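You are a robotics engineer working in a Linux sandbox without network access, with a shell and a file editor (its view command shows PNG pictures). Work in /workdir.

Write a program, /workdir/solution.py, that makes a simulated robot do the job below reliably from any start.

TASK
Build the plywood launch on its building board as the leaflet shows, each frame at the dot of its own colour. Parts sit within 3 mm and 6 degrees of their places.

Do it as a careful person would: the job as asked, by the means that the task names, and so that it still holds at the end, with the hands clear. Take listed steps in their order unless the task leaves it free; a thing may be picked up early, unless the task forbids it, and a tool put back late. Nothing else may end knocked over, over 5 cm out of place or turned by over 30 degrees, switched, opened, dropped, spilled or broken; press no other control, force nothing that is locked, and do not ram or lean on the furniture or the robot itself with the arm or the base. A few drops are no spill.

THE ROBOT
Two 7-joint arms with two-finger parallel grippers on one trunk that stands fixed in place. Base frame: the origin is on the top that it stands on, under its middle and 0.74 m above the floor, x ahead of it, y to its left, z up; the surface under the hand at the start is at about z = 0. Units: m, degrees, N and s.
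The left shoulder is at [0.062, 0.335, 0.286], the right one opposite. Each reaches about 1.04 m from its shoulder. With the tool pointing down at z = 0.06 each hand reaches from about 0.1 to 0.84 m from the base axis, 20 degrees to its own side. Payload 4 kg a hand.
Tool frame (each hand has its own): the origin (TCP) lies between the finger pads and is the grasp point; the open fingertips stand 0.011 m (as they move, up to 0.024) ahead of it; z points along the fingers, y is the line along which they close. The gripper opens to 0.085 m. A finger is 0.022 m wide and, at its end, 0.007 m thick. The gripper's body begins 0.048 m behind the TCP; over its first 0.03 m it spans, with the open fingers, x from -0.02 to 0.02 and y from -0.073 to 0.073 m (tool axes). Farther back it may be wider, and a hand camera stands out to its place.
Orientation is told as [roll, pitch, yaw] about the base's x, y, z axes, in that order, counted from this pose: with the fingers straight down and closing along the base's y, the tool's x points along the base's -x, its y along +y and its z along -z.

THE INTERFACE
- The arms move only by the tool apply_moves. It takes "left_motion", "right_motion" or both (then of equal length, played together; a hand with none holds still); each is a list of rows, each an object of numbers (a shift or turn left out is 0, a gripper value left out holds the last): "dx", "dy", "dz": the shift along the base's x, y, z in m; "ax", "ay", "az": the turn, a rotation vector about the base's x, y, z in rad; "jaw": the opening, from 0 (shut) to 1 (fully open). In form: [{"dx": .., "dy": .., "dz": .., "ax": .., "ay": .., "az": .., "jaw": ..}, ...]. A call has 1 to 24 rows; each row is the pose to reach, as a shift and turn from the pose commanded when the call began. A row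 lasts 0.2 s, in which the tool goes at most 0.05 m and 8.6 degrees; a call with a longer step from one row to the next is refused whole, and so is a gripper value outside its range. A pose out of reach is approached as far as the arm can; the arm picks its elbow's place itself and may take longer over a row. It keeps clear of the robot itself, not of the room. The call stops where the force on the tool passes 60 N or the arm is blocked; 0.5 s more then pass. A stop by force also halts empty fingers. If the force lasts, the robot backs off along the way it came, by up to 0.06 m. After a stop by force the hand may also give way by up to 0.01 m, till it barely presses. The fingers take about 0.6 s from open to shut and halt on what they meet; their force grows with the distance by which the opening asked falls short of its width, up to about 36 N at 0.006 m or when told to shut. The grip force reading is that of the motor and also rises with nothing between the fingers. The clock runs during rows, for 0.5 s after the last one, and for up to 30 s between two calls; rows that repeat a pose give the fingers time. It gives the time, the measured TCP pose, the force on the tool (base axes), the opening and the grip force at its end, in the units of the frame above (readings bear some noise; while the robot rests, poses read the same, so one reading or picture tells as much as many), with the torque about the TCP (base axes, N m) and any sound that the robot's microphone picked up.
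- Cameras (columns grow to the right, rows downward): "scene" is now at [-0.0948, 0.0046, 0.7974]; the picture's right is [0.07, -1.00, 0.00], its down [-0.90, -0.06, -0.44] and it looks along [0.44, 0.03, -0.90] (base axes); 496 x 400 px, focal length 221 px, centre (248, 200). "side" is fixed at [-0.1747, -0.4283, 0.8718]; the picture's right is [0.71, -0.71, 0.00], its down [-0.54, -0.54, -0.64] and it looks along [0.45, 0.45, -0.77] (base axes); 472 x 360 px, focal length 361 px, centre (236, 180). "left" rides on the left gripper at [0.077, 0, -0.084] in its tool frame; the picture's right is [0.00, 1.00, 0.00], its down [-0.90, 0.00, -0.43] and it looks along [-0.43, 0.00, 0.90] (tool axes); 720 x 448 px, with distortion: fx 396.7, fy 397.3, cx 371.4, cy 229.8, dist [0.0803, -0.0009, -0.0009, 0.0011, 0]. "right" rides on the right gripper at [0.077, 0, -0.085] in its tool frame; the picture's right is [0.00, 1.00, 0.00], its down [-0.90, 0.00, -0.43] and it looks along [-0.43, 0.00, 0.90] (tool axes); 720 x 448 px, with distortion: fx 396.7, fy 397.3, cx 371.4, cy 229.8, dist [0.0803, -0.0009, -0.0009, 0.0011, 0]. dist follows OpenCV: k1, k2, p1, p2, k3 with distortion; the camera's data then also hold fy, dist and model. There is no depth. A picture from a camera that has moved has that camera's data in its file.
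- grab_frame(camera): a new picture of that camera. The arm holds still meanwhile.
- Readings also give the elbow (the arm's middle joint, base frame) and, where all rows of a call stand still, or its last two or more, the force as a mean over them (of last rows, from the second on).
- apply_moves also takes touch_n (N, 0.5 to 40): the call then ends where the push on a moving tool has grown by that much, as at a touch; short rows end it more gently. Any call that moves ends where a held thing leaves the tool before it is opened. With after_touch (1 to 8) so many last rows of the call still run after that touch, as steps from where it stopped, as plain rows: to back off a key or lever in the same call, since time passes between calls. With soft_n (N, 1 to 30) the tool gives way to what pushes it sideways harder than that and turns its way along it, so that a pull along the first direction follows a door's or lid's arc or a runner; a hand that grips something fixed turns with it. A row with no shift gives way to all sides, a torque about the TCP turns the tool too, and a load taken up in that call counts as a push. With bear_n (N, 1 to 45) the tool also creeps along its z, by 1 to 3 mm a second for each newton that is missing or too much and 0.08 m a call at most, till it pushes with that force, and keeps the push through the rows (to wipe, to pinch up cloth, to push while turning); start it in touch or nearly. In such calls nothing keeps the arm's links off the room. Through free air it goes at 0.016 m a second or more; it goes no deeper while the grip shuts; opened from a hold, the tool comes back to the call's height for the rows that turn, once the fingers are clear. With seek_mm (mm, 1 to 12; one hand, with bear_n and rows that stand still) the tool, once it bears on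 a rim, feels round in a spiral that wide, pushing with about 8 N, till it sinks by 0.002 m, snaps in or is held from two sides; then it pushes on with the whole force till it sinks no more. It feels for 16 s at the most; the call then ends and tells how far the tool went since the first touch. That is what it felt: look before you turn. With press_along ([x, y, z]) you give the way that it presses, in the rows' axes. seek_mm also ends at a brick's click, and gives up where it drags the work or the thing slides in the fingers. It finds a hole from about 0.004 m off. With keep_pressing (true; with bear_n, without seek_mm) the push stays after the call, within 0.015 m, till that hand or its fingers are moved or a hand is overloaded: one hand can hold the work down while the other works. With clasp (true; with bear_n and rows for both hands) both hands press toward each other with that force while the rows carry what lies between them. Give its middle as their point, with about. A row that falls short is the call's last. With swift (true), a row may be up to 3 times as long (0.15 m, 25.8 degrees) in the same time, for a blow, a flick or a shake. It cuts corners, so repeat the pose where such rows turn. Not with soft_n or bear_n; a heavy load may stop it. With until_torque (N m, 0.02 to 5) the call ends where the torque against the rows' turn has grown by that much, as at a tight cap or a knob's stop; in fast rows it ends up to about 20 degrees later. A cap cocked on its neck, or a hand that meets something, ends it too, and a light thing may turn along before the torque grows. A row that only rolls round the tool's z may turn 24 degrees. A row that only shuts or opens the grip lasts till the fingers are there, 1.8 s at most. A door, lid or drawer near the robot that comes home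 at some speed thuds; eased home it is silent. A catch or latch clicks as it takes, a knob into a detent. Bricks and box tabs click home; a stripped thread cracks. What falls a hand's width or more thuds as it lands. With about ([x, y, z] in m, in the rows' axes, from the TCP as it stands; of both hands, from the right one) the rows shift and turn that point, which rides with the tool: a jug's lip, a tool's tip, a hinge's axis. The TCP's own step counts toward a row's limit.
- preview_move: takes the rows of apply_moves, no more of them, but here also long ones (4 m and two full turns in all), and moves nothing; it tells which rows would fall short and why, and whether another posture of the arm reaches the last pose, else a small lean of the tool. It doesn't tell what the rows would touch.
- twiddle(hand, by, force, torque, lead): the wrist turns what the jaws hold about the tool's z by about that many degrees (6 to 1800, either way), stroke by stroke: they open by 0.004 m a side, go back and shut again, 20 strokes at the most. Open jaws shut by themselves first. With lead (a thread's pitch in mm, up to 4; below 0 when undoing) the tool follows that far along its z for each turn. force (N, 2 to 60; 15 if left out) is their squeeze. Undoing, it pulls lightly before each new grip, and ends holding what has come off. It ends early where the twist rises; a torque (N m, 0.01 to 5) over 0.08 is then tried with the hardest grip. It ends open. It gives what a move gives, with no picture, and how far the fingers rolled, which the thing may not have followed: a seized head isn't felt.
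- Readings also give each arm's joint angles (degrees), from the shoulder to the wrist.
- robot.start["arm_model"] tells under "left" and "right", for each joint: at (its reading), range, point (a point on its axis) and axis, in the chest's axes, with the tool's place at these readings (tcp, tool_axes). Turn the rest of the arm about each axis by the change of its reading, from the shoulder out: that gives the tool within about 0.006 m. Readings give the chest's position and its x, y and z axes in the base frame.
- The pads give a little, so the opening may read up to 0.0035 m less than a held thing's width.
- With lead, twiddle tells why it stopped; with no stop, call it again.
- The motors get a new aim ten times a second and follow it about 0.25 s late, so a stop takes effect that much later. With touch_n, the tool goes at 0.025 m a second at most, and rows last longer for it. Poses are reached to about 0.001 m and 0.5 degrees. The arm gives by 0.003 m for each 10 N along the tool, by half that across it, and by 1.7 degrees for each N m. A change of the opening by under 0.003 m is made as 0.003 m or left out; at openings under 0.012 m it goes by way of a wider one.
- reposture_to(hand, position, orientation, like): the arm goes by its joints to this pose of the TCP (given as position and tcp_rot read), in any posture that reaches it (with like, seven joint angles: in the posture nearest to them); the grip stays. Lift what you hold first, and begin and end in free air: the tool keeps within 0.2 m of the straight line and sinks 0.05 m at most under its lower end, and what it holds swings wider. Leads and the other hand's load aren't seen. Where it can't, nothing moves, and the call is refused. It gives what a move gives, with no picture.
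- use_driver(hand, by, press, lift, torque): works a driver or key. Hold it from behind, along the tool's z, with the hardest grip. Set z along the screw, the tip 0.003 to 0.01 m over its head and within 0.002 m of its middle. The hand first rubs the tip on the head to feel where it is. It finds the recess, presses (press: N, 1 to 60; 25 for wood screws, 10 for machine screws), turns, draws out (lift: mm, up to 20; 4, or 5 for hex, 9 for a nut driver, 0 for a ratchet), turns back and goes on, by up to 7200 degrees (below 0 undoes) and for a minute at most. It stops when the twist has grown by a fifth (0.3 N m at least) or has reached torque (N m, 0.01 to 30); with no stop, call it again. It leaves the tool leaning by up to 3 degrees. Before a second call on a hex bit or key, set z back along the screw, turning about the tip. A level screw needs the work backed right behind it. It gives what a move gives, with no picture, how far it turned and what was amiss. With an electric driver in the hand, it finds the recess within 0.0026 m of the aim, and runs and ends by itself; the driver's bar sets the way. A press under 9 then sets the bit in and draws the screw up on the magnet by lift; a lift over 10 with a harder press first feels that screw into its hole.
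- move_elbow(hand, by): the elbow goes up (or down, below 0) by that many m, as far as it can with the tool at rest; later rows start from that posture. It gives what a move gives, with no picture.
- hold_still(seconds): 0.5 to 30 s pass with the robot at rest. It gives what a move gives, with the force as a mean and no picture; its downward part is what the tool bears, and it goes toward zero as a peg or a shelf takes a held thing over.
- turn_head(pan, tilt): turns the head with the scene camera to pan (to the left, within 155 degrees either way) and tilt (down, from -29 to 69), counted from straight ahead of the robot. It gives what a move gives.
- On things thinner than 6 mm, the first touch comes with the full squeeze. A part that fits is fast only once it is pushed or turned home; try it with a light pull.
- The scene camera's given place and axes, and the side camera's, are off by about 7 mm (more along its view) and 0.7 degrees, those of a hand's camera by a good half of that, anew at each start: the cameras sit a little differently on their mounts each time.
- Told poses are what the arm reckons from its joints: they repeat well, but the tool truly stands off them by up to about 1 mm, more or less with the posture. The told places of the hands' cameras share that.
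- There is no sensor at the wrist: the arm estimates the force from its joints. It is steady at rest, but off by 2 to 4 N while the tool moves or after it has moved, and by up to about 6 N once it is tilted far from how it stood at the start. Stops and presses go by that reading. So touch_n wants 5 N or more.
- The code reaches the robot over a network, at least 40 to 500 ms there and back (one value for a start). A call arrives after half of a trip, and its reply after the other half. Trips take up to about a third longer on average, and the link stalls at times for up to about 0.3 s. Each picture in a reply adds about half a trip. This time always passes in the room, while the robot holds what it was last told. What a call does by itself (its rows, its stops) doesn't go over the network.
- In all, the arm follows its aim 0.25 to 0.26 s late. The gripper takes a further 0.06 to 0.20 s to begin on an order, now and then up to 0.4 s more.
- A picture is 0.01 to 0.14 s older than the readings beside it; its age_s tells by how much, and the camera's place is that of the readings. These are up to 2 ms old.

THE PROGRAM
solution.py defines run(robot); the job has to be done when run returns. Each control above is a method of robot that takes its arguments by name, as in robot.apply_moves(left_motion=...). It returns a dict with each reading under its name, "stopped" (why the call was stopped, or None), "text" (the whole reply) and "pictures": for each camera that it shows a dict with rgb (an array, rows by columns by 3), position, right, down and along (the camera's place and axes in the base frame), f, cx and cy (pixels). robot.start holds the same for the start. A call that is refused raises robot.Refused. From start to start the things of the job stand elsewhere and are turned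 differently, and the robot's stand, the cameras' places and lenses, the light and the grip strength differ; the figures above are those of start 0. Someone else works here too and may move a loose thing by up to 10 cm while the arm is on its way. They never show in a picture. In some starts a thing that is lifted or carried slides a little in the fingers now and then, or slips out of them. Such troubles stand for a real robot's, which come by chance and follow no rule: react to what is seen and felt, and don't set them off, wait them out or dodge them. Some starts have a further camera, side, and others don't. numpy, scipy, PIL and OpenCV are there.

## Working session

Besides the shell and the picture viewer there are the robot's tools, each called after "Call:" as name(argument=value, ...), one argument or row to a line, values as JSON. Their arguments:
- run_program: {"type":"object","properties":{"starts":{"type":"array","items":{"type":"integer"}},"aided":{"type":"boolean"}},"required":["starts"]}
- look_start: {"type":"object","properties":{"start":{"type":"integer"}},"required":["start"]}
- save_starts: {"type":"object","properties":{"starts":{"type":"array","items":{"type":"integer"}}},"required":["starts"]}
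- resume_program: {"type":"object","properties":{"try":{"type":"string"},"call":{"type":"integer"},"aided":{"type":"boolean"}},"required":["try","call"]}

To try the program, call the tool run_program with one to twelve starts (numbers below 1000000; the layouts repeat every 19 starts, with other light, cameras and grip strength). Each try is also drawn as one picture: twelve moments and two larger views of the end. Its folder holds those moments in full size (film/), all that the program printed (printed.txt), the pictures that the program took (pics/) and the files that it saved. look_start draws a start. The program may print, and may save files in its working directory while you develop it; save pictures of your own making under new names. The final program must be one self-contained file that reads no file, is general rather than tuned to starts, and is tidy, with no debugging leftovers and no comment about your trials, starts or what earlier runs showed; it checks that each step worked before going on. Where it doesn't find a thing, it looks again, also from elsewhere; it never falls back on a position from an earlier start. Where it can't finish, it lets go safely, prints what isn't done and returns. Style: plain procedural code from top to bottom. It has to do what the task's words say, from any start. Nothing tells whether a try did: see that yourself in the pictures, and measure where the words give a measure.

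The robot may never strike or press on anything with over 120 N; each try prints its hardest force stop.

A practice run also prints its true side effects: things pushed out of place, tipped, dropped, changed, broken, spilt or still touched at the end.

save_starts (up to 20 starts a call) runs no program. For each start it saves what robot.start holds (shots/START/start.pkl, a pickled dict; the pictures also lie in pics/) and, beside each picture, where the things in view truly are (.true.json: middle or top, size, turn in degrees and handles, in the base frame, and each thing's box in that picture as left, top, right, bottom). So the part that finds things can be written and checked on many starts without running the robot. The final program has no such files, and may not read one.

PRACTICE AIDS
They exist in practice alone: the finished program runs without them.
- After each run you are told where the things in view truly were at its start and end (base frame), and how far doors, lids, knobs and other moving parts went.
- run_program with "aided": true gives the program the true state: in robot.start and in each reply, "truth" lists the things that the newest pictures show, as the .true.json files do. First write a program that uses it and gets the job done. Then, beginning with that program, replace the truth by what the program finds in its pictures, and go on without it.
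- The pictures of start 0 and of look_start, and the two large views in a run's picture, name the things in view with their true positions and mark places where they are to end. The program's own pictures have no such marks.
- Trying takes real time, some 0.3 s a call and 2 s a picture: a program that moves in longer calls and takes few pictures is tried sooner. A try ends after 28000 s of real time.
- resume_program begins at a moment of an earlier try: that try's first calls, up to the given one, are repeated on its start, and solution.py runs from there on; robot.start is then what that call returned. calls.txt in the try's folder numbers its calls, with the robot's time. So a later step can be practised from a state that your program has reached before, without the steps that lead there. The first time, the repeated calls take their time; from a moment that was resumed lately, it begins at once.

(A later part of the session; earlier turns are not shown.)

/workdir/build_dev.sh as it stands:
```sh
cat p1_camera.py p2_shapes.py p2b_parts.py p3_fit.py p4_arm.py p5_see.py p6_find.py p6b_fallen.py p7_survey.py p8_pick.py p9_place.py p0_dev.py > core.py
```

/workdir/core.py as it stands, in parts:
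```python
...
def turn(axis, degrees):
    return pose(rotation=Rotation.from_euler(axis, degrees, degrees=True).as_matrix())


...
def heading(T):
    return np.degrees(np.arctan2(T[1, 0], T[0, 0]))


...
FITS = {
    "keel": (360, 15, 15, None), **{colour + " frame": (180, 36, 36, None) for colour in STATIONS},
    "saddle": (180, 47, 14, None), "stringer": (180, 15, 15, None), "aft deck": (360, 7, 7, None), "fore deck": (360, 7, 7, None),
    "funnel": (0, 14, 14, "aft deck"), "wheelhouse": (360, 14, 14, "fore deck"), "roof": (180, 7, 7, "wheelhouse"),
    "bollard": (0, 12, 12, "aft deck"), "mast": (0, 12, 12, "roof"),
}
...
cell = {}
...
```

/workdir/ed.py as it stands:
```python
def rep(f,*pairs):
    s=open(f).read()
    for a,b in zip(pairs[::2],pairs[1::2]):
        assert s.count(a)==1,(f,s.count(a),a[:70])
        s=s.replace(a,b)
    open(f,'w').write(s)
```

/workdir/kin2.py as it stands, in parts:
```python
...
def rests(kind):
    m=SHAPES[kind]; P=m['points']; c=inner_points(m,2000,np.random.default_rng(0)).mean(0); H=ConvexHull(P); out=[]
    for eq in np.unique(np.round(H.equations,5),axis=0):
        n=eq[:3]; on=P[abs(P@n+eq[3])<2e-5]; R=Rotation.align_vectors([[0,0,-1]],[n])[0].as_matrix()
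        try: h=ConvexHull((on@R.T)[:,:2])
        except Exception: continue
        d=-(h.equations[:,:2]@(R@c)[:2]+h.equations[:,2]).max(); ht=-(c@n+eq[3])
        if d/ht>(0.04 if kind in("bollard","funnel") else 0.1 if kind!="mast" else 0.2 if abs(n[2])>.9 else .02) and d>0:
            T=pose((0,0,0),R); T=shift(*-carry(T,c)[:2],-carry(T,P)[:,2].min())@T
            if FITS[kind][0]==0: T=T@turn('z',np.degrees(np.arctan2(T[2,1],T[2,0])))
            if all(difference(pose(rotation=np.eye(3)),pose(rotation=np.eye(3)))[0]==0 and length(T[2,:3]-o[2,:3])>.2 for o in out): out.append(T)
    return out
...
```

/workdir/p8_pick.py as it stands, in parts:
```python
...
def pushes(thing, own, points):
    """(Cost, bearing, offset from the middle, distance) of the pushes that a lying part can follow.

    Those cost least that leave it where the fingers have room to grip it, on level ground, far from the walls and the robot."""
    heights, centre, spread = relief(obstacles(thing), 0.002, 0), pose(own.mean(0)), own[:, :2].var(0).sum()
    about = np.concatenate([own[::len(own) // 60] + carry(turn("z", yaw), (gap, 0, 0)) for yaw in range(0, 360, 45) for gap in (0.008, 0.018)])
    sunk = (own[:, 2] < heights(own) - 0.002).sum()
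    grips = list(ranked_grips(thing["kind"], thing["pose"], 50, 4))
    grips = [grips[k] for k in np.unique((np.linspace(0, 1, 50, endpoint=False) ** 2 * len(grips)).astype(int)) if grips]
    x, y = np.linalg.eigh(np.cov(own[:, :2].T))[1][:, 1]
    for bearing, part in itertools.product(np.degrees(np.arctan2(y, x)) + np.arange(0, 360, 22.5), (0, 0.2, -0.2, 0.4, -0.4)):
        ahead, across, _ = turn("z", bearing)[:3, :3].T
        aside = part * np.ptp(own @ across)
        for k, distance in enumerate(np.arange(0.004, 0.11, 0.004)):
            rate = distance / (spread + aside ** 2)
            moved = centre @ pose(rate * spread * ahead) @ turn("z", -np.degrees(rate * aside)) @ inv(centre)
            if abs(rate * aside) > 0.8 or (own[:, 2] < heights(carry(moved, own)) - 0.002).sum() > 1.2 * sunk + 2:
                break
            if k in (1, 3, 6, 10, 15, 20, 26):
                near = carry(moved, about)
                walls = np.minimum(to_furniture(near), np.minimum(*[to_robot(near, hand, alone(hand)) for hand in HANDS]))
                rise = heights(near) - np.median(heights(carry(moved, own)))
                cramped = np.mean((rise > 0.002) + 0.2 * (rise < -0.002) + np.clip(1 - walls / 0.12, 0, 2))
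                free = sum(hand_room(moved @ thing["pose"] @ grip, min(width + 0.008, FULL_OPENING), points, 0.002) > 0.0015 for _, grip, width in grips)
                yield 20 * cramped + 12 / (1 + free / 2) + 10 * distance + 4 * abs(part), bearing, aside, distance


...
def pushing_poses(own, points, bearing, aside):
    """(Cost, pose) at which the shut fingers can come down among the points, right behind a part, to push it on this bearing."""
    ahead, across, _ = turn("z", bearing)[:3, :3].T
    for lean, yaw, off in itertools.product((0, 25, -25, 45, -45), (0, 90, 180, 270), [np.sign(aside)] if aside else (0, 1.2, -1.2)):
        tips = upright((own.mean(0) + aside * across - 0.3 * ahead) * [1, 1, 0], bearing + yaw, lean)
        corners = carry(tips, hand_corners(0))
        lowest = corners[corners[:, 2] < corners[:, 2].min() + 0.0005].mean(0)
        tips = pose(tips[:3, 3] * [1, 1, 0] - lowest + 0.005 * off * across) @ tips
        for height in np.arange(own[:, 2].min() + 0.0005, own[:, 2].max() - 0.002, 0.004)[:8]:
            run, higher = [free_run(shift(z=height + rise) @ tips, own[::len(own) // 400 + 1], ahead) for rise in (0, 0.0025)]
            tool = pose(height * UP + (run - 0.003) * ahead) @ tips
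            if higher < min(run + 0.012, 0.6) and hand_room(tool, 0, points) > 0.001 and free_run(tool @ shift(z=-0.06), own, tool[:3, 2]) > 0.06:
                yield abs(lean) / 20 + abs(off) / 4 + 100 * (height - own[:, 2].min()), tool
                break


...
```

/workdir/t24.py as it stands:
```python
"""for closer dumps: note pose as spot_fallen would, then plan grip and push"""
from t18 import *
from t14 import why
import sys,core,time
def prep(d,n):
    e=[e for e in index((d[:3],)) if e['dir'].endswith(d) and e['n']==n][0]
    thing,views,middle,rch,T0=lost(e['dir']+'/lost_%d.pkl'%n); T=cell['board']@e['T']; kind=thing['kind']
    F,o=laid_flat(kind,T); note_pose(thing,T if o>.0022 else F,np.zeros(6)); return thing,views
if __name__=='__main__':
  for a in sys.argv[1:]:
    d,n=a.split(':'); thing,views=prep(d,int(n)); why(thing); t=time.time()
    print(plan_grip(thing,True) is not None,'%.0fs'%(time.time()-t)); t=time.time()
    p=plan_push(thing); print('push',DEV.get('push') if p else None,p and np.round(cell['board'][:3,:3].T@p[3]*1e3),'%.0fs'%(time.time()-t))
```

View /workdir/view/a.png

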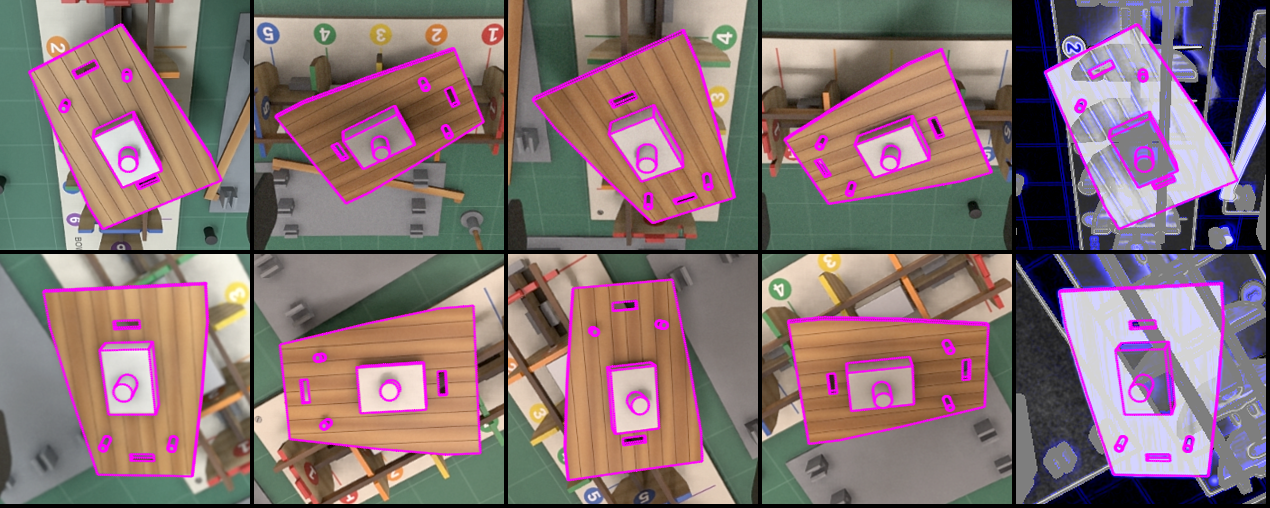

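```bash
cd /workdir; export OMP_NUM_THREADS=1; cat > /tmp/e.py <<'E'
from ed import rep
rep('p8_pick.py','''    for bearing, part in itertools.product(np.degrees(np.arctan2(y, x)) + np.arange(0, 360, 22.5), (0, 0.2, -0.2, 0.4, -0.4)):
''','''    bearings = np.r_[np.degrees(np.arctan2(y, x)) + np.arange(0, 360, 22.5), heading(cell["board"]) + np.arange(0, 360, 90)]
    for bearing, part in itertools.product(bearings, (0, 0.2, -0.2, 0.4, -0.4)):
''',
'''enumerate(np.arange(0.004, 0.11, 0.004)):''','''enumerate(np.arange(0.004, 0.11 if part else 0.25, 0.004)):''',
'''(1, 3, 6, 10, 15, 20, 26):''','''(1, 3, 6, 10, 15, 20, 26, 36, 48, 61):''')
E
PYTHONPATH=. python3 /tmp/e.py && sh build_dev.sh; (python3 t24.py 024_start106:97 024_start106:101 > /tmp/a0.txt 2>&1 &); python3 t24.py 024_start106:95 024_start106:99 2>&1 | cut -c1-250; sleep 5; cat /tmp/a0.txt; for r in 025_start125 025_start126; do grep -B4 -A8 -E "LOST" runs/$r/notes.txt | cut -c1-150; done; for d in runs/02[1-5]_*; do echo -n "$(basename $d):$(grep -c LEFT $d/notes.txt) "; done
```

```text
mast [131.8 68.7 2.8 | -86.8 -68.9 87.0] [((6, 'room'), 50), ((9, 'room'), 124)] 2s
False 1s
push (np.float64(-90.13405229513059), np.float64(0.0034329557778998822), np.float64(0.008)) [11. -0.  0.] 45s
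mast [131.4 69.0 2.8 | -81.5 82.3 98.5] [((9, 'room'), 22)] 0s
False 0s
push None () 33s
mast [131.6 68.7 2.8 | 76.3 85.2 -103.7] [((6, 'room'), 10), ((9, 'room'), 54)] 1s
False 1s
push (np.float64(269.82289812931066), np.float64(0.003428817901817616), np.float64(0.008)) [11. -0.  0.] 41s
mast [132.0 68.6 2.8 | -87.8 -59.1 88.2] [((9, 'room'), 4)] 0s
False 0s
push (np.float64(-90.13405229513059), np.float64(0.003430116083417434), np.float64(0.016)) [19. -0.  0.] 27s
 135  294 close orange frame 0.81 [-0.2 0.1 0.4 | 0.1 0.0 -0.1] 
 139  300 down None [-0.5 -0.2 -0.1 | 0.5 0.0 0.2] [-0.5, 1.0, 0.1]
 140  301 shut 0.0041 19.5 [-0.6, -0.6, 0.2]
 141  303 LEFT stopped in row 4 (
 142  305 LOST None 0.0 [415.6 349.7 97.1 | -179.7 0.1 0.0]
 143  307 then None 0.0
 143  307 TROUBLE the orange frame slipped out of the fingers
 156  349 fallen orange frame 0.81 [-94.3 123.5 4.6 | -0.2 0.4 -179.4] borne 0.56
 156  349 dump 1
 168  403 closer orange frame True 0.84 [-94.5 123.2 4.3 | -0.1 0.1 -179.5] borne 1.07 
 168  403 dump 2
 168  403 grip orange frame left cost 0.8 [0.0 0.0 70.0 | 0.0 0.0 -90.0] w 4.0 20.0
 171  427 close orange frame 0.85 [0.1 0.2 0.1 | -0.0 0.0 0.0] 
 633  983 close roof 0.74 [0.0 0.2 0.2 | 0.1 -0.0 -0.1] 
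 637  987 down None [0.6 -0.3 0.2 | -0.2 0.4 -0.3] [0.7, -0.6, 0.4]
 638  988 shut 0.0161 44.0 [0.5, -0.7, 0.2]
 642  996 LEFT stopped (right hand): the held thing left the tool; the commanded pose is now the measured one
 643  998 LOST None 0.0 [250.8 -282.1 178.7 | 179.6 29.8 -27.3]
 644  999 then None 0.0
 644  999 TROUBLE the roof slipped out of the fingers
 653 1023 fallen roof 0.89 [341.0 69.9 2.6 | 7.1 -0.3 147.4] borne 2.48
 653 1023 dump 1
 669 1074 closer roof False 0.79 [340.1 70.3 3.0 | -6.6 -0.4 -32.9] borne 2.30 
 669 1074 dump 2
 669 1074 grip roof left cost 1.5 [0.0 0.0 36.1 | 0.0 0.0 180.0] w 15.6 31.6
 674 1109 close roof 0.77 [-0.8 -0.2 -1.3 | -0.2 0.5 -0.1] 
021_start76:0 021_start77:0 021_start78:1 021_start79:1 021_start81:3 021_start82:0 022_start79:0 023_start79:0 024_start100:0 024_start101:2 024_start102:0 024_start103:0 024_start104:1 024_start105:0 024_start106:0 024_start95:0 024_start96:0 024_start97:1 024_start98:0 024_start99:2 025_start125:1 025_start126:1 025_start127:0 025_start128:0 025_start129:0 025_start130:0 025_start131:0 025_start132:0 025_start134:0 025_start136:0 025_start138:0 025_start140:0 
```

```bash
cd /workdir; export OMP_NUM_THREADS=1; cat > /tmp/e.py <<'E'
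from ed import rep
rep('p8_pick.py','else (0, 1.2, -1.2)):','else (0, 1, -1, 1.8, -1.8)):')
rep('t24.py',"    F,o=laid_flat","    if FITS[kind][0]==0: T=T@turn('z',np.degrees(np.arctan2(T[2,1],T[2,0])))\n    F,o=laid_flat")
E
PYTHONPATH=. python3 /tmp/e.py && sh build_dev.sh; (python3 t24.py 024_start106:97 024_start106:101 > /tmp/a0.txt 2>&1 &); python3 t24.py 024_start106:95 024_start106:99 2>&1 | cut -c1-250; sleep 5; cat /tmp/a0.txt
```

```text
mast [131.8 68.7 3.2 | 0.2 -88.5 -0.3] [((6, 'room'), 119), ((9, 'room'), 210)] 3s
False 3s
push (np.float64(-90.13405229513059), np.float64(0.0), np.float64(0.044)) [47. -0.  0.] 58s
mast [131.4 69.0 3.4 | 0.3 -88.8 -0.2] [((6, 'room'), 132), ((9, 'room'), 186)] 2s
False 2s
push (np.float64(89.86594770486941), np.float64(0.0), np.float64(0.10800000000000001)) [-111.    0.   -0.] 17s
```

```bash
cd /workdir && ls && cat build_dev.sh && cat mk.py && cat mkfinal.py && wc -l p*.py
```

```text
acc.py
ba.py
build_dev.sh
cache
core.py
dev.py
dg.py
dig.py
e1.py
e2.py
e3.py
ed.py
ends.py
ex.py
kin.py
kin2.py
kin3.py
kin4.py
lib0.py
m_survey.py
mk.py
mkfinal.py
mont.py
old
p0_dev.py
p1_camera.py
p2_shapes.py
p2b_parts.py
p3_fit.py
p4_arm.py
p5_see.py
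p6_find.py
p6b_fallen.py
p7_survey.py
p8_pick.py
p9_place.py
pics
runs
shots
sm.py
solution.py
start0
t1.py
t10.py
t11.py
t12.py
t13.py
t14.py
t15.py
t16.py
t17.py
t18.py
t19.py
t2.py
t20.py
t21.py
t22.py
t23.py
t24.py
t25.py
t26.py
t27.py
t28.py
t29.py
t3.py
t30.py
t31.py
t4.py
t5.py
t6.py
t7.py
t8.py
t9.py
top.py
v1.py
view
x1.py
x2.py
cat p1_camera.py p2_shapes.py p2b_parts.py p3_fit.py p4_arm.py p5_see.py p6_find.py p6b_fallen.py p7_survey.py p8_pick.py p9_place.py p0_dev.py > core.py
"""mk.py [until=K] [from=RUN:K]  -> solution.py (dev build); prints the call to resume from"""
import sys,os,base64,pickle,glob
os.system('sh build_dev.sh'); s=open('core.py').read()
o=dict(a.split('=') for a in sys.argv[1:])
if 'until' in o: s+='\nDEV["until"]=%s\n'%o['until']
if 'kinds' in o: s+='\nDEV["kinds"]=%r\n'%o['kinds'].split(',')
for k in ('drop','seed','tries','slide','again','twist'):
    if k in o: s+='\nDEV[%r]=%s\n'%(k,o[k])
if 'from' in o:
    r,k=o['from'].split(':'); d=glob.glob('runs/%s*'%r)[0]; b=open(f'{d}/state_{k}.pkl','rb').read()
    s+='\nDEV["state"]=%r\n'%base64.b64encode(b).decode(); print(d,'call',pickle.loads(b)[0])
if 'exp' in o: s+='\n'+open(o['exp']).read()
open('solution.py','w').write(s)
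"""mkfinal.py -> solution.py without the development aids"""
import re,os
s=''.join(open(f).read() for f in 'p1_camera.py p2_shapes.py p2b_parts.py p3_fit.py p4_arm.py p5_see.py p6_find.py p6b_fallen.py p7_survey.py p8_pick.py p9_place.py'.split())
s=''.join(l for l in s.splitlines(True) if not l.rstrip().endswith('# DEV'))
assert 'DEV' not in s and not re.search(r'\bnote\(|\bkeep\(|\bbrief\(',s)
compile(s,'solution.py','exec'); open('solution.py','w').write(s); print(len(s.splitlines()),'lines')
   189 p0_dev.py
   117 p1_camera.py
   143 p2_shapes.py
   175 p2b_parts.py
    96 p3_fit.py
   454 p4_arm.py
    93 p5_see.py
   147 p6_find.py
   217 p6b_fallen.py
   208 p7_survey.py
   515 p8_pick.py
   230 p9_place.py
  2584 total
```

```bash
cd /workdir && python3 mkfinal.py && sed -n 1,560p solution.py
```

```text
2347 lines
import functools
import heapq
import itertools

import cv2
import numpy as np
from scipy.optimize import least_squares
from scipy.spatial import ConvexHull
from scipy.spatial.distance import cdist
from scipy.spatial.transform import Rotation

MM = 0.001
UP = np.array([0.0, 0.0, 1.0])


# ---------------------------------------------------------------- poses (4 x 4 matrices)

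def pose(position=(0, 0, 0), rotation=None):
    T = np.eye(4)
    T[:3, 3] = position
    if rotation is not None:
        T[:3, :3] = rotation
    return T


def shift(x=0.0, y=0.0, z=0.0):
    return pose((x, y, z))


def turn(axis, degrees):
    return pose(rotation=Rotation.from_euler(axis, degrees, degrees=True).as_matrix())


def nudge(six):
    """The pose of a shift (m) and a rotation vector (rad)."""
    return pose(six[:3], Rotation.from_rotvec(six[3:]).as_matrix())


def six_of(T):
    return np.r_[T[:3, 3], Rotation.from_matrix(T[:3, :3]).as_rotvec()]


def inv(T):
    return pose(-T[:3, :3].T @ T[:3, 3], T[:3, :3].T)


def carry(T, points):
    return np.asarray(points, float) @ T[:3, :3].T + T[:3, 3]


def length(v):
    return np.sqrt(np.einsum("...i,...i", v, v))


def least(v):
    """The smallest along a short last axis."""
    return functools.reduce(np.minimum, np.moveaxis(v, -1, 0))


def unit(v):
    return v / (length(v)[..., None] + 1e-12)


def heading(T):
    return np.degrees(np.arctan2(T[1, 0], T[0, 0]))


def tilt(T):
    """Degrees by which the z axis of a pose, or of rows of poses, is off straight up."""
    return np.degrees(np.arccos(np.clip(T[..., 2, 2], -1, 1)))


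def difference(A, B):
    """Distance (m) and angle (degrees) between two poses."""
    six = six_of(inv(A) @ B)
    return np.linalg.norm(six[:3]), np.degrees(np.linalg.norm(six[3:]))


# ---------------------------------------------------------------- cameras

def project(view, points):
    """Pixels of points in the base frame; what is behind or far beside the camera lands far outside."""
    c = carry(inv(view["pose"]), points)
    z = np.maximum(c[..., 2], 1e-4)
    x, y = np.clip(c[..., 0] / z, -2, 2), np.clip(c[..., 1] / z, -2, 2)
    k1, k2, p1, p2, k3 = view["dist"]
    r2 = np.minimum(x * x + y * y, 2.5)
    radial = 1 + r2 * (k1 + r2 * (k2 + r2 * k3))
    u = x * radial + 2 * p1 * x * y + p2 * (r2 + 2 * x * x)
    v = y * radial + p1 * (r2 + 2 * y * y) + 2 * p2 * x * y
    pixels = np.stack([u * view["K"][0, 0] + view["K"][0, 2], v * view["K"][1, 1] + view["K"][1, 2]], -1)
    pixels[c[..., 2] < 0.01] = -9999
    return pixels


def rays(view, pixels):
    flat = cv2.undistortPoints(np.asarray(pixels, float).reshape(-1, 1, 2), view["K"], view["dist"]).reshape(-1, 2)
    return np.c_[flat, np.ones(len(flat))] @ view["pose"][:3, :3].T


def at_height(view, pixels, z):
    d, eye = rays(view, pixels), view["pose"][:3, 3]
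    return eye + d * ((z - eye[2]) / np.minimum(d[:, 2], -1e-6))[:, None]


def sample(image, pixels):
    shape = pixels.shape[:-1]
    grid = pixels.reshape(-1, shape[-1], 2).astype(np.float32)
    out = [cv2.remap(image, grid[i:i + 30000], None, cv2.INTER_LINEAR, borderMode=cv2.BORDER_REPLICATE)
           for i in range(0, len(grid), 30000)]
    return np.concatenate(out).reshape(shape + image.shape[2:])


def in_picture(view, pixels, margin=0):
    h, w = view["rgb"].shape[:2]
    return ((pixels[..., 0] >= margin) & (pixels[..., 0] <= w - 1 - margin)
            & (pixels[..., 1] >= margin + 2) & (pixels[..., 1] <= h - 1 - margin))


# ---------------------------------------------------------------- shapes (sizes in mm)

def box(x0, x1, y0, y1):
    return [(x0, y0), (x1, y0), (x1, y1), (x0, y1)]


def ring(radius, x=0, y=0):
    return [(x + radius * np.cos(a), y + radius * np.sin(a)) for a in np.linspace(0, 2 * np.pi, 28, endpoint=False)]


def prism(loops, z0, z1, place=np.eye(4)):
    """Outlines (the first outside, the others holes) drawn out from z0 to z1. With z0 == z1 it is a print."""
    return {"loops": [np.array(loop, float) * MM for loop in loops], "z": (z0 * MM, z1 * MM), "place": place}


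def along_x(loops, x0, x1):
    """A prism whose outline is given as (y, z)."""
    return prism(loops, x0, x1, turn("z", 90) @ turn("x", 90))


def along_y(loops, y0, y1):
    """A prism whose outline is given as (x, z)."""
    return prism(loops, -y1, -y0, turn("x", 90))


def mirrored(half):
    """An outline that is the same on both sides of its second axis, from its half."""
    return half + [(-a, b) for a, b in reversed(half) if a]


def lifted(item, flat, z):
    """Points of a prism's outline plane at the level z, in the shape's frame."""
    return carry(item["place"], np.c_[flat, np.full(len(flat), z)])


def dotted(loop, step):
    """The corners of an outline, with more points between them."""
    return np.concatenate([np.linspace(a, b, int(length(b - a) / step) + 1, endpoint=False) for a, b in zip(loop, np.roll(loop, -1, 0))])


def shape(prisms, step=1.5, unseen=()):
    """Solids, points along their edges and points all over their skin. The unseen prisms are solid but add no edges."""
    rows, solids, skin = [], [], []

    def add_edge(a, b, place, left=np.zeros(3), right=np.zeros(3)):
        count = max(1, int(round(length(b - a) / (step * MM))))
        points = carry(place, a + np.outer((np.arange(count) + 0.5) / count, b - a))
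        rows.extend(np.c_[points, np.tile((np.array([unit(b - a), left, right]) @ place[:3, :3].T).ravel(), (count, 1))])

    for item in prisms:
        z0, z1 = item["z"]
        for loop in item["loops"]:
            for before, here, after in zip(np.roll(loop, 1, 0), loop, np.roll(loop, -1, 0)):
                for z in sorted({z0, z1}):
                    add_edge(np.r_[here, z], np.r_[after, z], item["place"])
                if z1 > z0:
                    sides = [np.cross(unit(np.r_[d, 0]), UP) for d in (here - before, after - here)]
                    add_edge(np.r_[here, z0], np.r_[here, z1], item["place"], *(sides if sides[0] @ sides[1] > 0.9 else []))
    for item in list(prisms) + list(unseen):
        if item["z"][1] > item["z"][0]:
            (z0, z1), corners = item["z"], np.concatenate(item["loops"])
            solids.append({"into": inv(item["place"]), "z": item["z"], "from": corners,
                           "to": np.concatenate([np.roll(loop, -1, 0) for loop in item["loops"]]),
                           "faces": [[lifted(item, dotted(loop, 0.04), z) for loop in item["loops"]] for z in (z0, z1)]})
            grid = np.stack(np.meshgrid(*map(np.arange, corners.min(0), corners.max(0), [0.006] * 2)), -1).reshape(-1, 2)
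            skin += [lifted(item, grid[within(solids[-1], grid)], z) for z in (z0, z1)]
            skin += [lifted(item, dotted(loop, 0.004), z) for loop in item["loops"] for z in np.linspace(z0, z1, int((z1 - z0) / 0.005) + 2)]
    rows = np.array(rows).reshape(-1, 12)
    return {"points": rows[:, :3], "tangents": rows[:, 3:6], "sides": (rows[:, 6:9], rows[:, 9:]), "solids": solids,
            "skin": np.concatenate([rows[:, :3]] + skin)}


def middle_of(model):
    return (model["points"].min(0) + model["points"].max(0)) / 2


def merged(things):
    """One shape of several, given as (shape, pose)."""
    def directions(pick):
        return np.concatenate([pick(model) @ T[:3, :3].T for model, T in things])

    return {"points": np.concatenate([carry(T, model["points"]) for model, T in things]),
            "tangents": directions(lambda model: model["tangents"]),
            "sides": (directions(lambda model: model["sides"][0]), directions(lambda model: model["sides"][1])),
            "solids": [{**solid, "into": solid["into"] @ inv(T)} for model, T in things for solid in model["solids"]]}


def within(solid, flat):
    a, b = solid["from"], solid["to"]
    x, y = flat[:, :1], flat[:, 1:2]
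    spans = (a[:, 1] > y) != (b[:, 1] > y)
    slope = (b[:, 0] - a[:, 0]) / np.where(a[:, 1] == b[:, 1], 1, b[:, 1] - a[:, 1])
    return (spans & (x < a[:, 0] + (y - a[:, 1]) * slope)).sum(1) % 2 == 1


def hidden(eye, points, things):
    """Which of the points lie, seen from the eye (or each from its own), behind any of the things, given as (shape, pose)."""
    def side(p, q, r):
        return (q[..., 0] - p[..., 0]) * (r[..., 1] - p[..., 1]) > (q[..., 1] - p[..., 1]) * (r[..., 0] - p[..., 0])

    out = np.zeros(len(points), bool)
    points = points + 0.5 * MM * unit(eye - points)
    for model, T in things:
        for solid in model["solids"]:
            into = solid["into"] @ inv(T)
            e = carry(into, eye)
            d = carry(into, points) - e
            ends = (np.array(solid["z"]) - e[..., 2:]) / np.where(abs(d[:, 2:]) < 1e-9, 1e-9, d[:, 2:])
            t0, t1 = np.maximum(least(ends), 0), np.minimum(-least(-ends), 1)
            p, q = e[..., :2] + t0[:, None] * d[:, :2], e[..., :2] + t1[:, None] * d[:, :2]
            a, b = solid["from"], solid["to"]
            near = np.flatnonzero(~out & (t0 < t1) & (least(np.minimum(np.maximum(p, q) - a.min(0), a.max(0) - np.minimum(p, q))) > 0))
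            if len(near):
                p, q = p[near, None], q[near, None]
                crosses = (side(p, q, a) != side(p, q, b)) & (side(a, b, p) != side(a, b, q))
                out[near] = crosses.any(1) | within(solid, p[:, 0])
    return out


def paint(mask, solids, to_pixels):
    """Fills the outlines of solids in a mask."""
    for solid in solids:
        lower, upper = [[np.round(to_pixels(loop) * 8).astype(np.int32) for loop in face] for face in solid["faces"]]
        if min(loop.min() for loop in lower + upper) > -9999 * 8:
            for face in (lower, upper):
                cv2.fillPoly(mask, face, 1, shift=3)
            for a, b in zip(lower, upper):
                for side in np.stack([a, b, np.roll(b, 1, 0), np.roll(a, 1, 0)], 1):
                    cv2.fillConvexPoly(mask, side, 1, shift=3)
    return mask


def silhouette(view, things):
    mask = np.zeros(view["rgb"].shape[:2], np.uint8)
    for model, T in things:
        paint(mask, model["solids"], lambda points: project(view, carry(T, points)))
    return mask


def grown(mask, pixels):
    return cv2.dilate(mask, cv2.getStructuringElement(cv2.MORPH_ELLIPSE, (2 * pixels + 1,) * 2))


# ---------------------------------------------------------------- the kit
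# The boat's frame: x to the bow from the red station, y to port, z up from the bench.
# A part's own frame lies the same way, with its origin under its middle.

STATIONS = {"red": 0, "orange": 50, "yellow": 100, "green": 150, "blue": 200, "purple": 247}
FRAME_WIDTHS = {"red": 70, "orange": 85.2, "yellow": 98.2, "green": 92, "blue": 77, "purple": 46}


def board_shape():
    items = [prism([box(-39.7, 309.7, -64.8, 64.8)], 0, 12)]
    items += [prism([ring(9.8, x, -51.35)], 12.05, 12.05) for x in STATIONS.values()]
    items += [prism([box(x - 0.87, x + 0.87, -39.1, 57.2)], 12.05, 12.05) for x in STATIONS.values()]
    for x in (25, 175, 224):
        for s in (1, -1):
            items.append(along_x([[(s * 2.2, 12), (s * 10.2, 12), (s * 10.2, 27), (s * 3.7, 27), (s * 2.2, 25.5)]], x - 10, x + 10))
    items.append(along_y([[(-15.4, 12), (-15.4, 25.5), (-16.9, 27), (-23.4, 27), (-23.4, 12)]], -10, 10))
    items.append(along_y([[(260.6, 12), (275, 12), (275, 24), (266.5, 24)]], -10, 10))
    return shape(items, 2.5)


def keel_shape():
    top = []
    for x in reversed(STATIONS.values()):
        top += [(x + 4.2, 36), (x + 2.2, 34), (x + 2.2, 18), (x - 2.2, 18), (x - 2.2, 34), (x - 4.2, 36)]
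    outline = [(-15, 0), (260, 0), (291, 62), (269, 62), (257, 36)] + top + [(-15, 36)]
    return shape([along_y([[(x - 138, z) for x, z in outline]], -2, 2)])


def frame_shape(colour):
    w = FRAME_WIDTHS[colour] / 2
    half = [(0, 18), (2.2, 18), (2.2, 2), (4.2, 0), (0.5 * w, 0), (0.84 * w, 18.3), (w, 46.5), (w, 62)]
    if colour != "purple":
        half += [(26.2, 62), (24.2, 60), (24.2, 52), (19.8, 52), (19.8, 60), (17.8, 62)]
    if colour not in ("orange", "blue"):
        half += [(8, 62), (8, 67.5), (6.5, 69)]
    return shape([along_x([mirrored(half)], -2, 2)] + [along_x([ring(10, 0, 43)], x, x) for x in (-2.05, 2.05)])


def deck_shape(edge, middle, slots, extras):
    outline = [(x - middle, y) for x, y in edge] + [(x - middle, -y) for x, y in reversed(edge)]
    return shape([prism([outline] + [box(x - middle - 2.8, x - middle + 2.8, -8.6, 8.6) for x in slots], 0, 4)] + extras)


def wheelhouse_shape():
    items = [prism([box(-25, 25, -22, 22), box(-22, 22, -19, 19)], 0, 44)]
    items += [along_x([box(y - 5.6, y + 5.6, 24.5, 38)], 25.05, 25.05) for y in (-13.5, 0, 13.5)]
    items += [along_y([box(x - 6, x + 6, z, 38)], y, y) for y in (-22.05, 22.05) for x, z in ((15, 24.5), (0, 24.5), (-15, 3.5))]
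    return shape(items)


def keel_rack_shape():
    return shape([prism([box(-110, 110, -60, 60)], 0, 4)]
                 + [prism([box(x - 8, x + 8, y + s * 2.8, y + s * 6.6)], 4, 22) for x in (-80, 80) for y in (-45, 0, 45) for s in (1, -1)], 2.5)


def frame_rack_shape():
    return shape([prism([box(-74, 74, -94.5, 94.5)], 0, 4)]
                 + [prism([box(x + s * 3.5, x + s * 6.7, y - 22, y + 22)], 4, 14) for x in (-52.5, 0, 52.5) for y in (-65, 65) for s in (1, -1)], 2.5)


SHAPES = {
    "board": board_shape(),
    "keel rack": keel_rack_shape(),
    "frame rack": frame_rack_shape(),
    "mast stand": shape([prism([ring(14)], 0, 4), prism([ring(7)], 4, 22)]),
    "leaflet": shape([prism([box(-210, 210, 0, 305.5)], 0, 0, turn("x", 60.2))], 4),
    "leaflet stand": shape([], unseen=[along_x([[(0, 0), (152, 265), (304, 0)]], -210, 210)]),
    "next kit": shape([prism([box(553, 760, -52, 142)], 0, 15), prism([box(600, 642, 55, 135)], 0, 70),
                       prism([box(566, 658, -50, -14)], 0, 45), prism([box(590, 760, 170, 205)], 0, 20)], 6),
    "tape": shape([prism([box(532, 548, y, y + 85)], 0, 0.2) for y in range(-360, 490, 85)], 3),
    "keel": keel_shape(),
    **{colour + " frame": frame_shape(colour) for colour in STATIONS},
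    "saddle": shape([along_x([mirrored([(0, 14), (2.25, 14), (2.25, 2), (4.25, 0), (11.8, 0), (11.8, 22)])], -19.9, 19.9),
                     prism([box(-19.9, 19.9, -11.8, 11.8)], 14, 14)]),
    "stringer": shape([along_y([mirrored([(103, 5), (105.5, 0), (113, 0), (113, 15)])], -2, 2)]),
    "aft deck": deck_shape([(-15, 35), (0, 37.5), (50, 45.6), (100, 52), (124, 52)], 54.5, (0, 100),
                           [prism([box(-12.4, 33.4, -15.9, 15.9)], 4, 17.5), prism([ring(6, 10.5)], 17.5, 31.5),
                            prism([ring(2.5, -39.5, 24)], 4, 15.3), prism([ring(2.5, -39.5, -24)], 4, 15.3)]),
    "fore deck": deck_shape([(126, 52), (150, 50.2), (200, 42.7), (247, 27.2), (293.3, 3)], 209.5, (150, 247),
                            [prism([box(-40.1, 3.1, -18.6, 18.6)], 4, 16.5)]),
    "wheelhouse": wheelhouse_shape(),
    "roof": shape([prism([box(-28.5, 28.5, -25.5, 25.5)], 7, 10), prism([box(-21.5, 21.5, -18.5, 18.5)], 0, 7),
                   prism([ring(7.8), ring(3.3)], 10, 23.5)]),
    "funnel": shape([prism([ring(12), ring(6.4)], 0, 41.7), prism([ring(12)], 30, 30)]),
    "bollard": shape([prism([ring(6.9)], 12.7, 16), prism([ring(5.85)], 0, 12.7)], 1),
    "mast": shape([prism([ring(4.3)], 70.2, 77.4), prism([ring(2.9)], 0, 70.2)], 1),
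}

# The parts in the leaflet's order, with their places (mm).
BUILD = ([("keel", 138, 0, 12)] + [(colour + " frame", x, 0, 12) for colour, x in STATIONS.items()]
         + [("saddle", 75, 0, 34), ("saddle", 125, 0, 34), ("stringer", 100, -22, 59), ("stringer", 100, 22, 59),
            ("aft deck", 54.5, 0, 74), ("fore deck", 209.5, 0, 74), ("funnel", 65, 0, 92), ("wheelhouse", 191, 0, 78),
            ("roof", 191, 0, 115), ("bollard", 15, -24, 78), ("bollard", 15, 24, 78), ("mast", 191, 0, 127)])

# For each part: the turn after which it is the same (0: any), how far (mm) above its place it is clear of the boat and
# how far above it it begins to fit in, and the part that it sits on, where that one has some play.
FITS = {
    "keel": (360, 15, 15, None), **{colour + " frame": (180, 36, 36, None) for colour in STATIONS},
    "saddle": (180, 47, 14, None), "stringer": (180, 15, 15, None), "aft deck": (360, 7, 7, None), "fore deck": (360, 7, 7, None),
    "funnel": (0, 14, 14, "aft deck"), "wheelhouse": (360, 14, 14, "fore deck"), "roof": (180, 7, 7, "wheelhouse"),
    "bollard": (0, 12, 12, "aft deck"), "mast": (0, 12, 12, "roof"),
}

# Where a part is gripped: the place of the fingertips (mm), the closing line's turn from y (None: any),
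# the part's width there (mm), and a cost for the less handy grips.
GRIPS = {
    "keel": [(-13, 0, 22, 0, 4, 0), (37, 0, 22, 0, 4, 1), (-63, 0, 22, 0, 4, 2)],
    **{colour + " frame": [(0, 0, 46, 90, 4, 0), (0, 0, 55, 90, 4, 0.8), (0, 14, 48, 90, 4, 1.5), (0, -14, 48, 90, 4, 1.5)] for colour in STATIONS},
    "saddle": [(0, 0, 8, 0, 23.8, 0), (0, 0, 15, 0, 23.8, 1), (0, 0, 15, 90, 39.8, 1)],
    "stringer": [(x, 0, 7, 0, 4, abs(x) / 40) for x in (25, -25, 0, 50, -50, 75, -75)],
    "aft deck": [(10.5, 0, 6.5, 0, 31.8, 0), (10.5, 0, 6.5, 90, 45.8, 0.5)],
    "fore deck": [(-18.5, 0, 6.5, 0, 37.2, 0), (-18.5, 0, 6.5, 90, 43.2, 0.5)],
    "wheelhouse": [(0, 0, 22, 0, 44, 0), (0, 0, 22, 90, 50, 0.3)],
    "roof": [(0, 0, 12, None, 15.6, 0.3), (0, 0, 3, 0, 51, 0), (0, 0, 3, 90, 57, 0.2)],
    "funnel": [(0, 0, 20, None, 24, 0)],
    "bollard": [(0, 0, 4, None, 14, 0), (0, 0, 9, None, 14, 1.5)],
    "mast": [(0, 0, 62, None, 8.6, 0)],
}

# Opposite faces by which a part can be pinched however it lies: the axis across them, their places on it (mm)
# and, where they taper or slant, by how much they may fall short of these and the axis's turn about y.
PINCHES = {
    "keel": [("y", -2, 2), ("z", 0, 36), ("x", 91.1, 111.1, 1.3, 25.7)],
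    **{colour + " frame": [("x", -2, 2), ("y", -width / 2, width / 2), ("z", 0, 62), ("z", 0, 69)] for colour, width in FRAME_WIDTHS.items()},
    "saddle": [("x", -19.9, 19.9), ("y", -11.8, 11.8), ("z", 0, 22)],
    "stringer": [("y", -2, 2), ("z", 5, 15)],
    "aft deck": [("x", -12.4, 33.4), ("y", -15.9, 15.9), ("y", -38.4, 38.4, 2), ("z", 0, 4), ("z", 0, 17.5)],
    "fore deck": [("x", -40.1, 3.1), ("y", -18.6, 18.6), ("y", -34, 34, 3), ("z", 0, 4), ("z", 0, 16.5)],
    "wheelhouse": [("x", -25, 25), ("y", -22, 22), ("z", 0, 44)],
    "roof": [("x", -28.5, 28.5), ("x", -21.5, 21.5), ("x", -7.8, 7.8), ("y", -25.5, 25.5), ("y", -18.5, 18.5), ("y", -7.8, 7.8), ("z", 0, 10)],
    "funnel": [("y", -12, 12), ("z", 0, 41.7)],
    "bollard": [("y", -6.9, 6.9), ("y", -5.85, 5.85), ("z", 0, 16)],
    "mast": [("y", -4.3, 4.3), ("y", -2.9, 2.9)],
}


# ---------------------------------------------------------------- the hand

TOOL_DOWN = pose(rotation=np.diag([-1.0, 1.0, -1.0]))
CAMERA_MOUNT = pose((0.077, 0, -0.0845), np.array([[0, -0.90183, -0.43209], [1, 0, 0], [0, -0.43209, 0.90183]]))
FULL_OPENING = 0.085


def fingertip(opening):
    """How far the fingertips stand ahead of the TCP."""
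    return np.sqrt(0.05715 ** 2 - (opening / 2 - 0.006) ** 2) - 0.033


def hand_boxes(opening):
    """The hand as boxes (x0, x1, y0, y1, z0, z1) in the tool's frame, in mm; those that its camera can see come first."""
    y, tip = opening / 2 / MM, fingertip(opening) / MM
    finger = [(-11, 11, y, y + 7, tip - 38, tip), (-11, 11, y, y + 13, tip - 40, tip - 6),
              (-14, 14, y, y + 30, tip - 58, tip - 39), (-19.5, 19.5, y - 1, y + 13, -70, tip - 48),
              (-14, 14, y + 13, 60 + y / 3, -80, tip - 56)]
    return np.array(finger + [(a, b, -d, -c, e, f) for a, b, c, d, e, f in finger]
                    + [(-20, 20, -42, 42, -100, -48), (-38, 38, -38, 38, -170, -96), (-56, -32, -20, 20, -124, -81),
                       (38, 98, -22, 22, -130, -81), (30, 80, -46, 46, -175, -128)])


def hand_shape(opening, boxes=10):
    return shape([], unseen=[prism([box(a - 1, b + 1, c - 0.3, d + 0.3)], e, f + 1) for a, b, c, d, e, f in hand_boxes(opening)[:boxes]])


def hand_corners(opening):
    return hand_boxes(opening)[:, [(x, y, z) for x in (0, 1) for y in (2, 3) for z in (4, 5)]].reshape(-1, 3) * MM


@functools.cache
def hand_edges(opening):
    """Points along the edges of the hand's boxes."""
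    pairs = [(a, a + bit) for a in range(8) for bit in (1, 2, 4) if not a & bit]
    return np.concatenate([np.linspace(corners[a], corners[b], int(length(corners[b] - corners[a]) / 0.005) + 2)
                           for corners in hand_corners(opening).reshape(-1, 8, 3) for a, b in pairs])


# ---------------------------------------------------------------- fitting shapes to the edges in pictures

def edges_in_view(view, model, T, screens):
    """The numbers of a shape's edge points that the view shows, their pixels and the directions across them."""
    eye = view["pose"][:3, 3]
    points = carry(T, model["points"])
    sight = carry(inv(T), eye) - model["points"]
    outline = (model["sides"][0] * sight).sum(1) * (model["sides"][1] * sight).sum(1) <= 0
    pixels = project(view, points)
    along = project(view, carry(T, model["points"] + MM * model["tangents"])) - pixels
    seen = np.flatnonzero(outline & in_picture(view, pixels, 5) & (np.linalg.norm(along, axis=1) * np.linalg.norm(sight, axis=1) > 0.2 * MM * view["K"][0, 0]))
    seen = seen[~hidden(eye, points[seen], [(model, T)] + view["screens"] + list(screens))]
    return seen, pixels[seen], unit(along[seen])[:, ::-1] * [1, -1]


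def slopes(view):
    if "slopes" not in view:
        smooth = cv2.GaussianBlur(np.sqrt(view["rgb"].astype(np.float32) + 8) * 20, (0, 0), 0.7)
        view["slopes"] = [cv2.Scharr(smooth, -1, dx, 1 - dx, scale=1 / 32) for dx in (1, 0)]
    return view["slopes"]


def edge_strength(view, pixels, across, offsets):
    """How strong an edge, lying as expected, is at each offset across each pixel."""
    along = across[:, ::-1] * [1, -1]
    line = pixels[:, None] + offsets[:, None] * across[:, None]
    gx, gy = [sum(sample(slope, line + k * along[:, None]) for k in (-1.5, 0, 1.5)) / 3 for slope in slopes(view)]
    normal = np.linalg.norm(gx * across[:, :1, None] + gy * across[:, 1:, None], axis=2)
    askew = np.linalg.norm(gx * along[:, :1, None] + gy * along[:, 1:, None], axis=2)
    return np.maximum(normal - askew, 0)


def linearise(shots, x, offsets, screens, most):
    """Edge strengths across all seen points, and how far (pixels) each point moves across its edge with each unknown."""
    strengths, rates = [np.zeros((0, len(offsets)))], [np.zeros((0, len(x)))]
    for view, model, place in shots:
        seen, pixels, across = edges_in_view(view, model, place(x), screens)
        keep = np.unique(np.linspace(0, len(seen) - 1, min(len(seen), most)).astype(int))
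        if len(keep):
            points, pixels, across = model["points"][seen[keep]], pixels[keep], across[keep]
            strengths.append(edge_strength(view, pixels, across, offsets))
            rates.append(np.stack([((project(view, carry(place(x + d), points)) - pixels) * across).sum(1) / 1e-5
                                   for d in 1e-5 * np.eye(len(x))], 1))
    return np.concatenate(strengths), np.concatenate(rates)


def search(shots, x, ranges, screens):
    """The best values of the unknowns on a grid that reaches so far about x."""
    offsets = np.arange(-80.0, 81.0)
    strength, rates = linearise(shots, x, offsets, screens, 500 // len(shots))
    if len(rates) < 10:
        return x
    sweeps = np.percentile(abs(rates), 85, axis=0) * ranges
    step = 1.0
    while np.prod(2 * np.ceil(sweeps / step) + 1) > 30000:
        step *= 1.15
    axes = [np.linspace(-r, r, 2 * int(n) + 1) if n else [0.0] for r, n in zip(ranges, np.ceil(sweeps / step))]
    grid = np.stack(np.meshgrid(*axes), -1).reshape(-1, len(x))
    merit = cv2.dilate((strength / (strength + 6)).astype(np.float32), np.ones((1, 2 * int(step / 2) + 1)))
    merit = cv2.GaussianBlur(merit, (7, 1), 0.4 * step)
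    merit[:, [0, -1]] = 0
    total = np.zeros(len(grid))
    for row, rate in zip(merit, rates):
        total += row[np.clip(grid @ rate + 80.5, 0, 160).astype(int)]
    return x + grid[np.argmax(total * (1 - 0.03 * ((grid / np.maximum(ranges, 1e-9)) ** 2).sum(1)))]


def fit(shots, spreads, ranges=None, screens=(), x=None):
    """Finds the unknowns x that lay shapes on their edges. A shot is (view, shape, function from x to the shape's pose).

    Returns x, the share of the seen edge points that lie on an edge, and their number."""
    spreads = np.array(spreads, float)
    x = np.zeros(len(spreads)) if x is None else x
    if ranges is not None:
        for part in (1, 0.3):
            x = search(shots, x, np.array(ranges, float) * part, screens)
    offsets = np.arange(-4, 4.01, 0.25)
    for reach in (2.0, 1.3, 1.0, 0.8):
        strength, rates = linearise(shots, x, offsets, screens, 700)
        if len(rates) < 10:
            return x, 0.0, len(rates)
        strength = cv2.GaussianBlur(strength, (7, 1), 1.3)
        peak = (strength[:, 1:-1] >= strength[:, :-2]) & (strength[:, 1:-1] > strength[:, 2:])
        best = 1 + np.argmax(peak * np.sqrt(strength[:, 1:-1]) * np.exp(-0.5 * (offsets[1:-1] / reach) ** 2), 1)
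        a, b, c = [strength[np.arange(len(best)), best + k] for k in (-1, 0, 1)]
        found = offsets[best] + 0.25 * np.clip((a - c) / np.minimum(2 * (a - 2 * b + c), -1e-6), -0.5, 0.5)
        trust = peak.any(1) * b ** 2 / (b ** 2 + 16)
        step = np.zeros(len(x))
        for _ in range(6):
            weight = trust / (1 + ((found - rates @ step) / (0.6 * reach)) ** 2)
            step = np.linalg.solve(rates.T @ (rates * weight[:, None]) + np.diag(spreads ** -2.0),
                                   rates.T @ (weight * found) - x / spreads ** 2)
        x = x + step
    return x, float(np.mean((abs(found - rates @ step) < 1.0) & (trust > 0.3))), len(rates)


# ---------------------------------------------------------------- what the program knows as it goes

HANDS = ("left", "right")
cell = {}


class Trouble(Exception):
    """A step that didn't work out."""


class Blocked(Trouble):
    """A move that the arm can't make."""


def attempt(times, step, *arguments):
    """Runs a step till it works out, so many times at most; tells whether it did."""
    for _ in range(times):
        try:
            step(*arguments)
            return True
        except Trouble as trouble:
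            print(trouble)
    return False


def other(hand):
    return HANDS[1 - HANDS.index(hand)]
```

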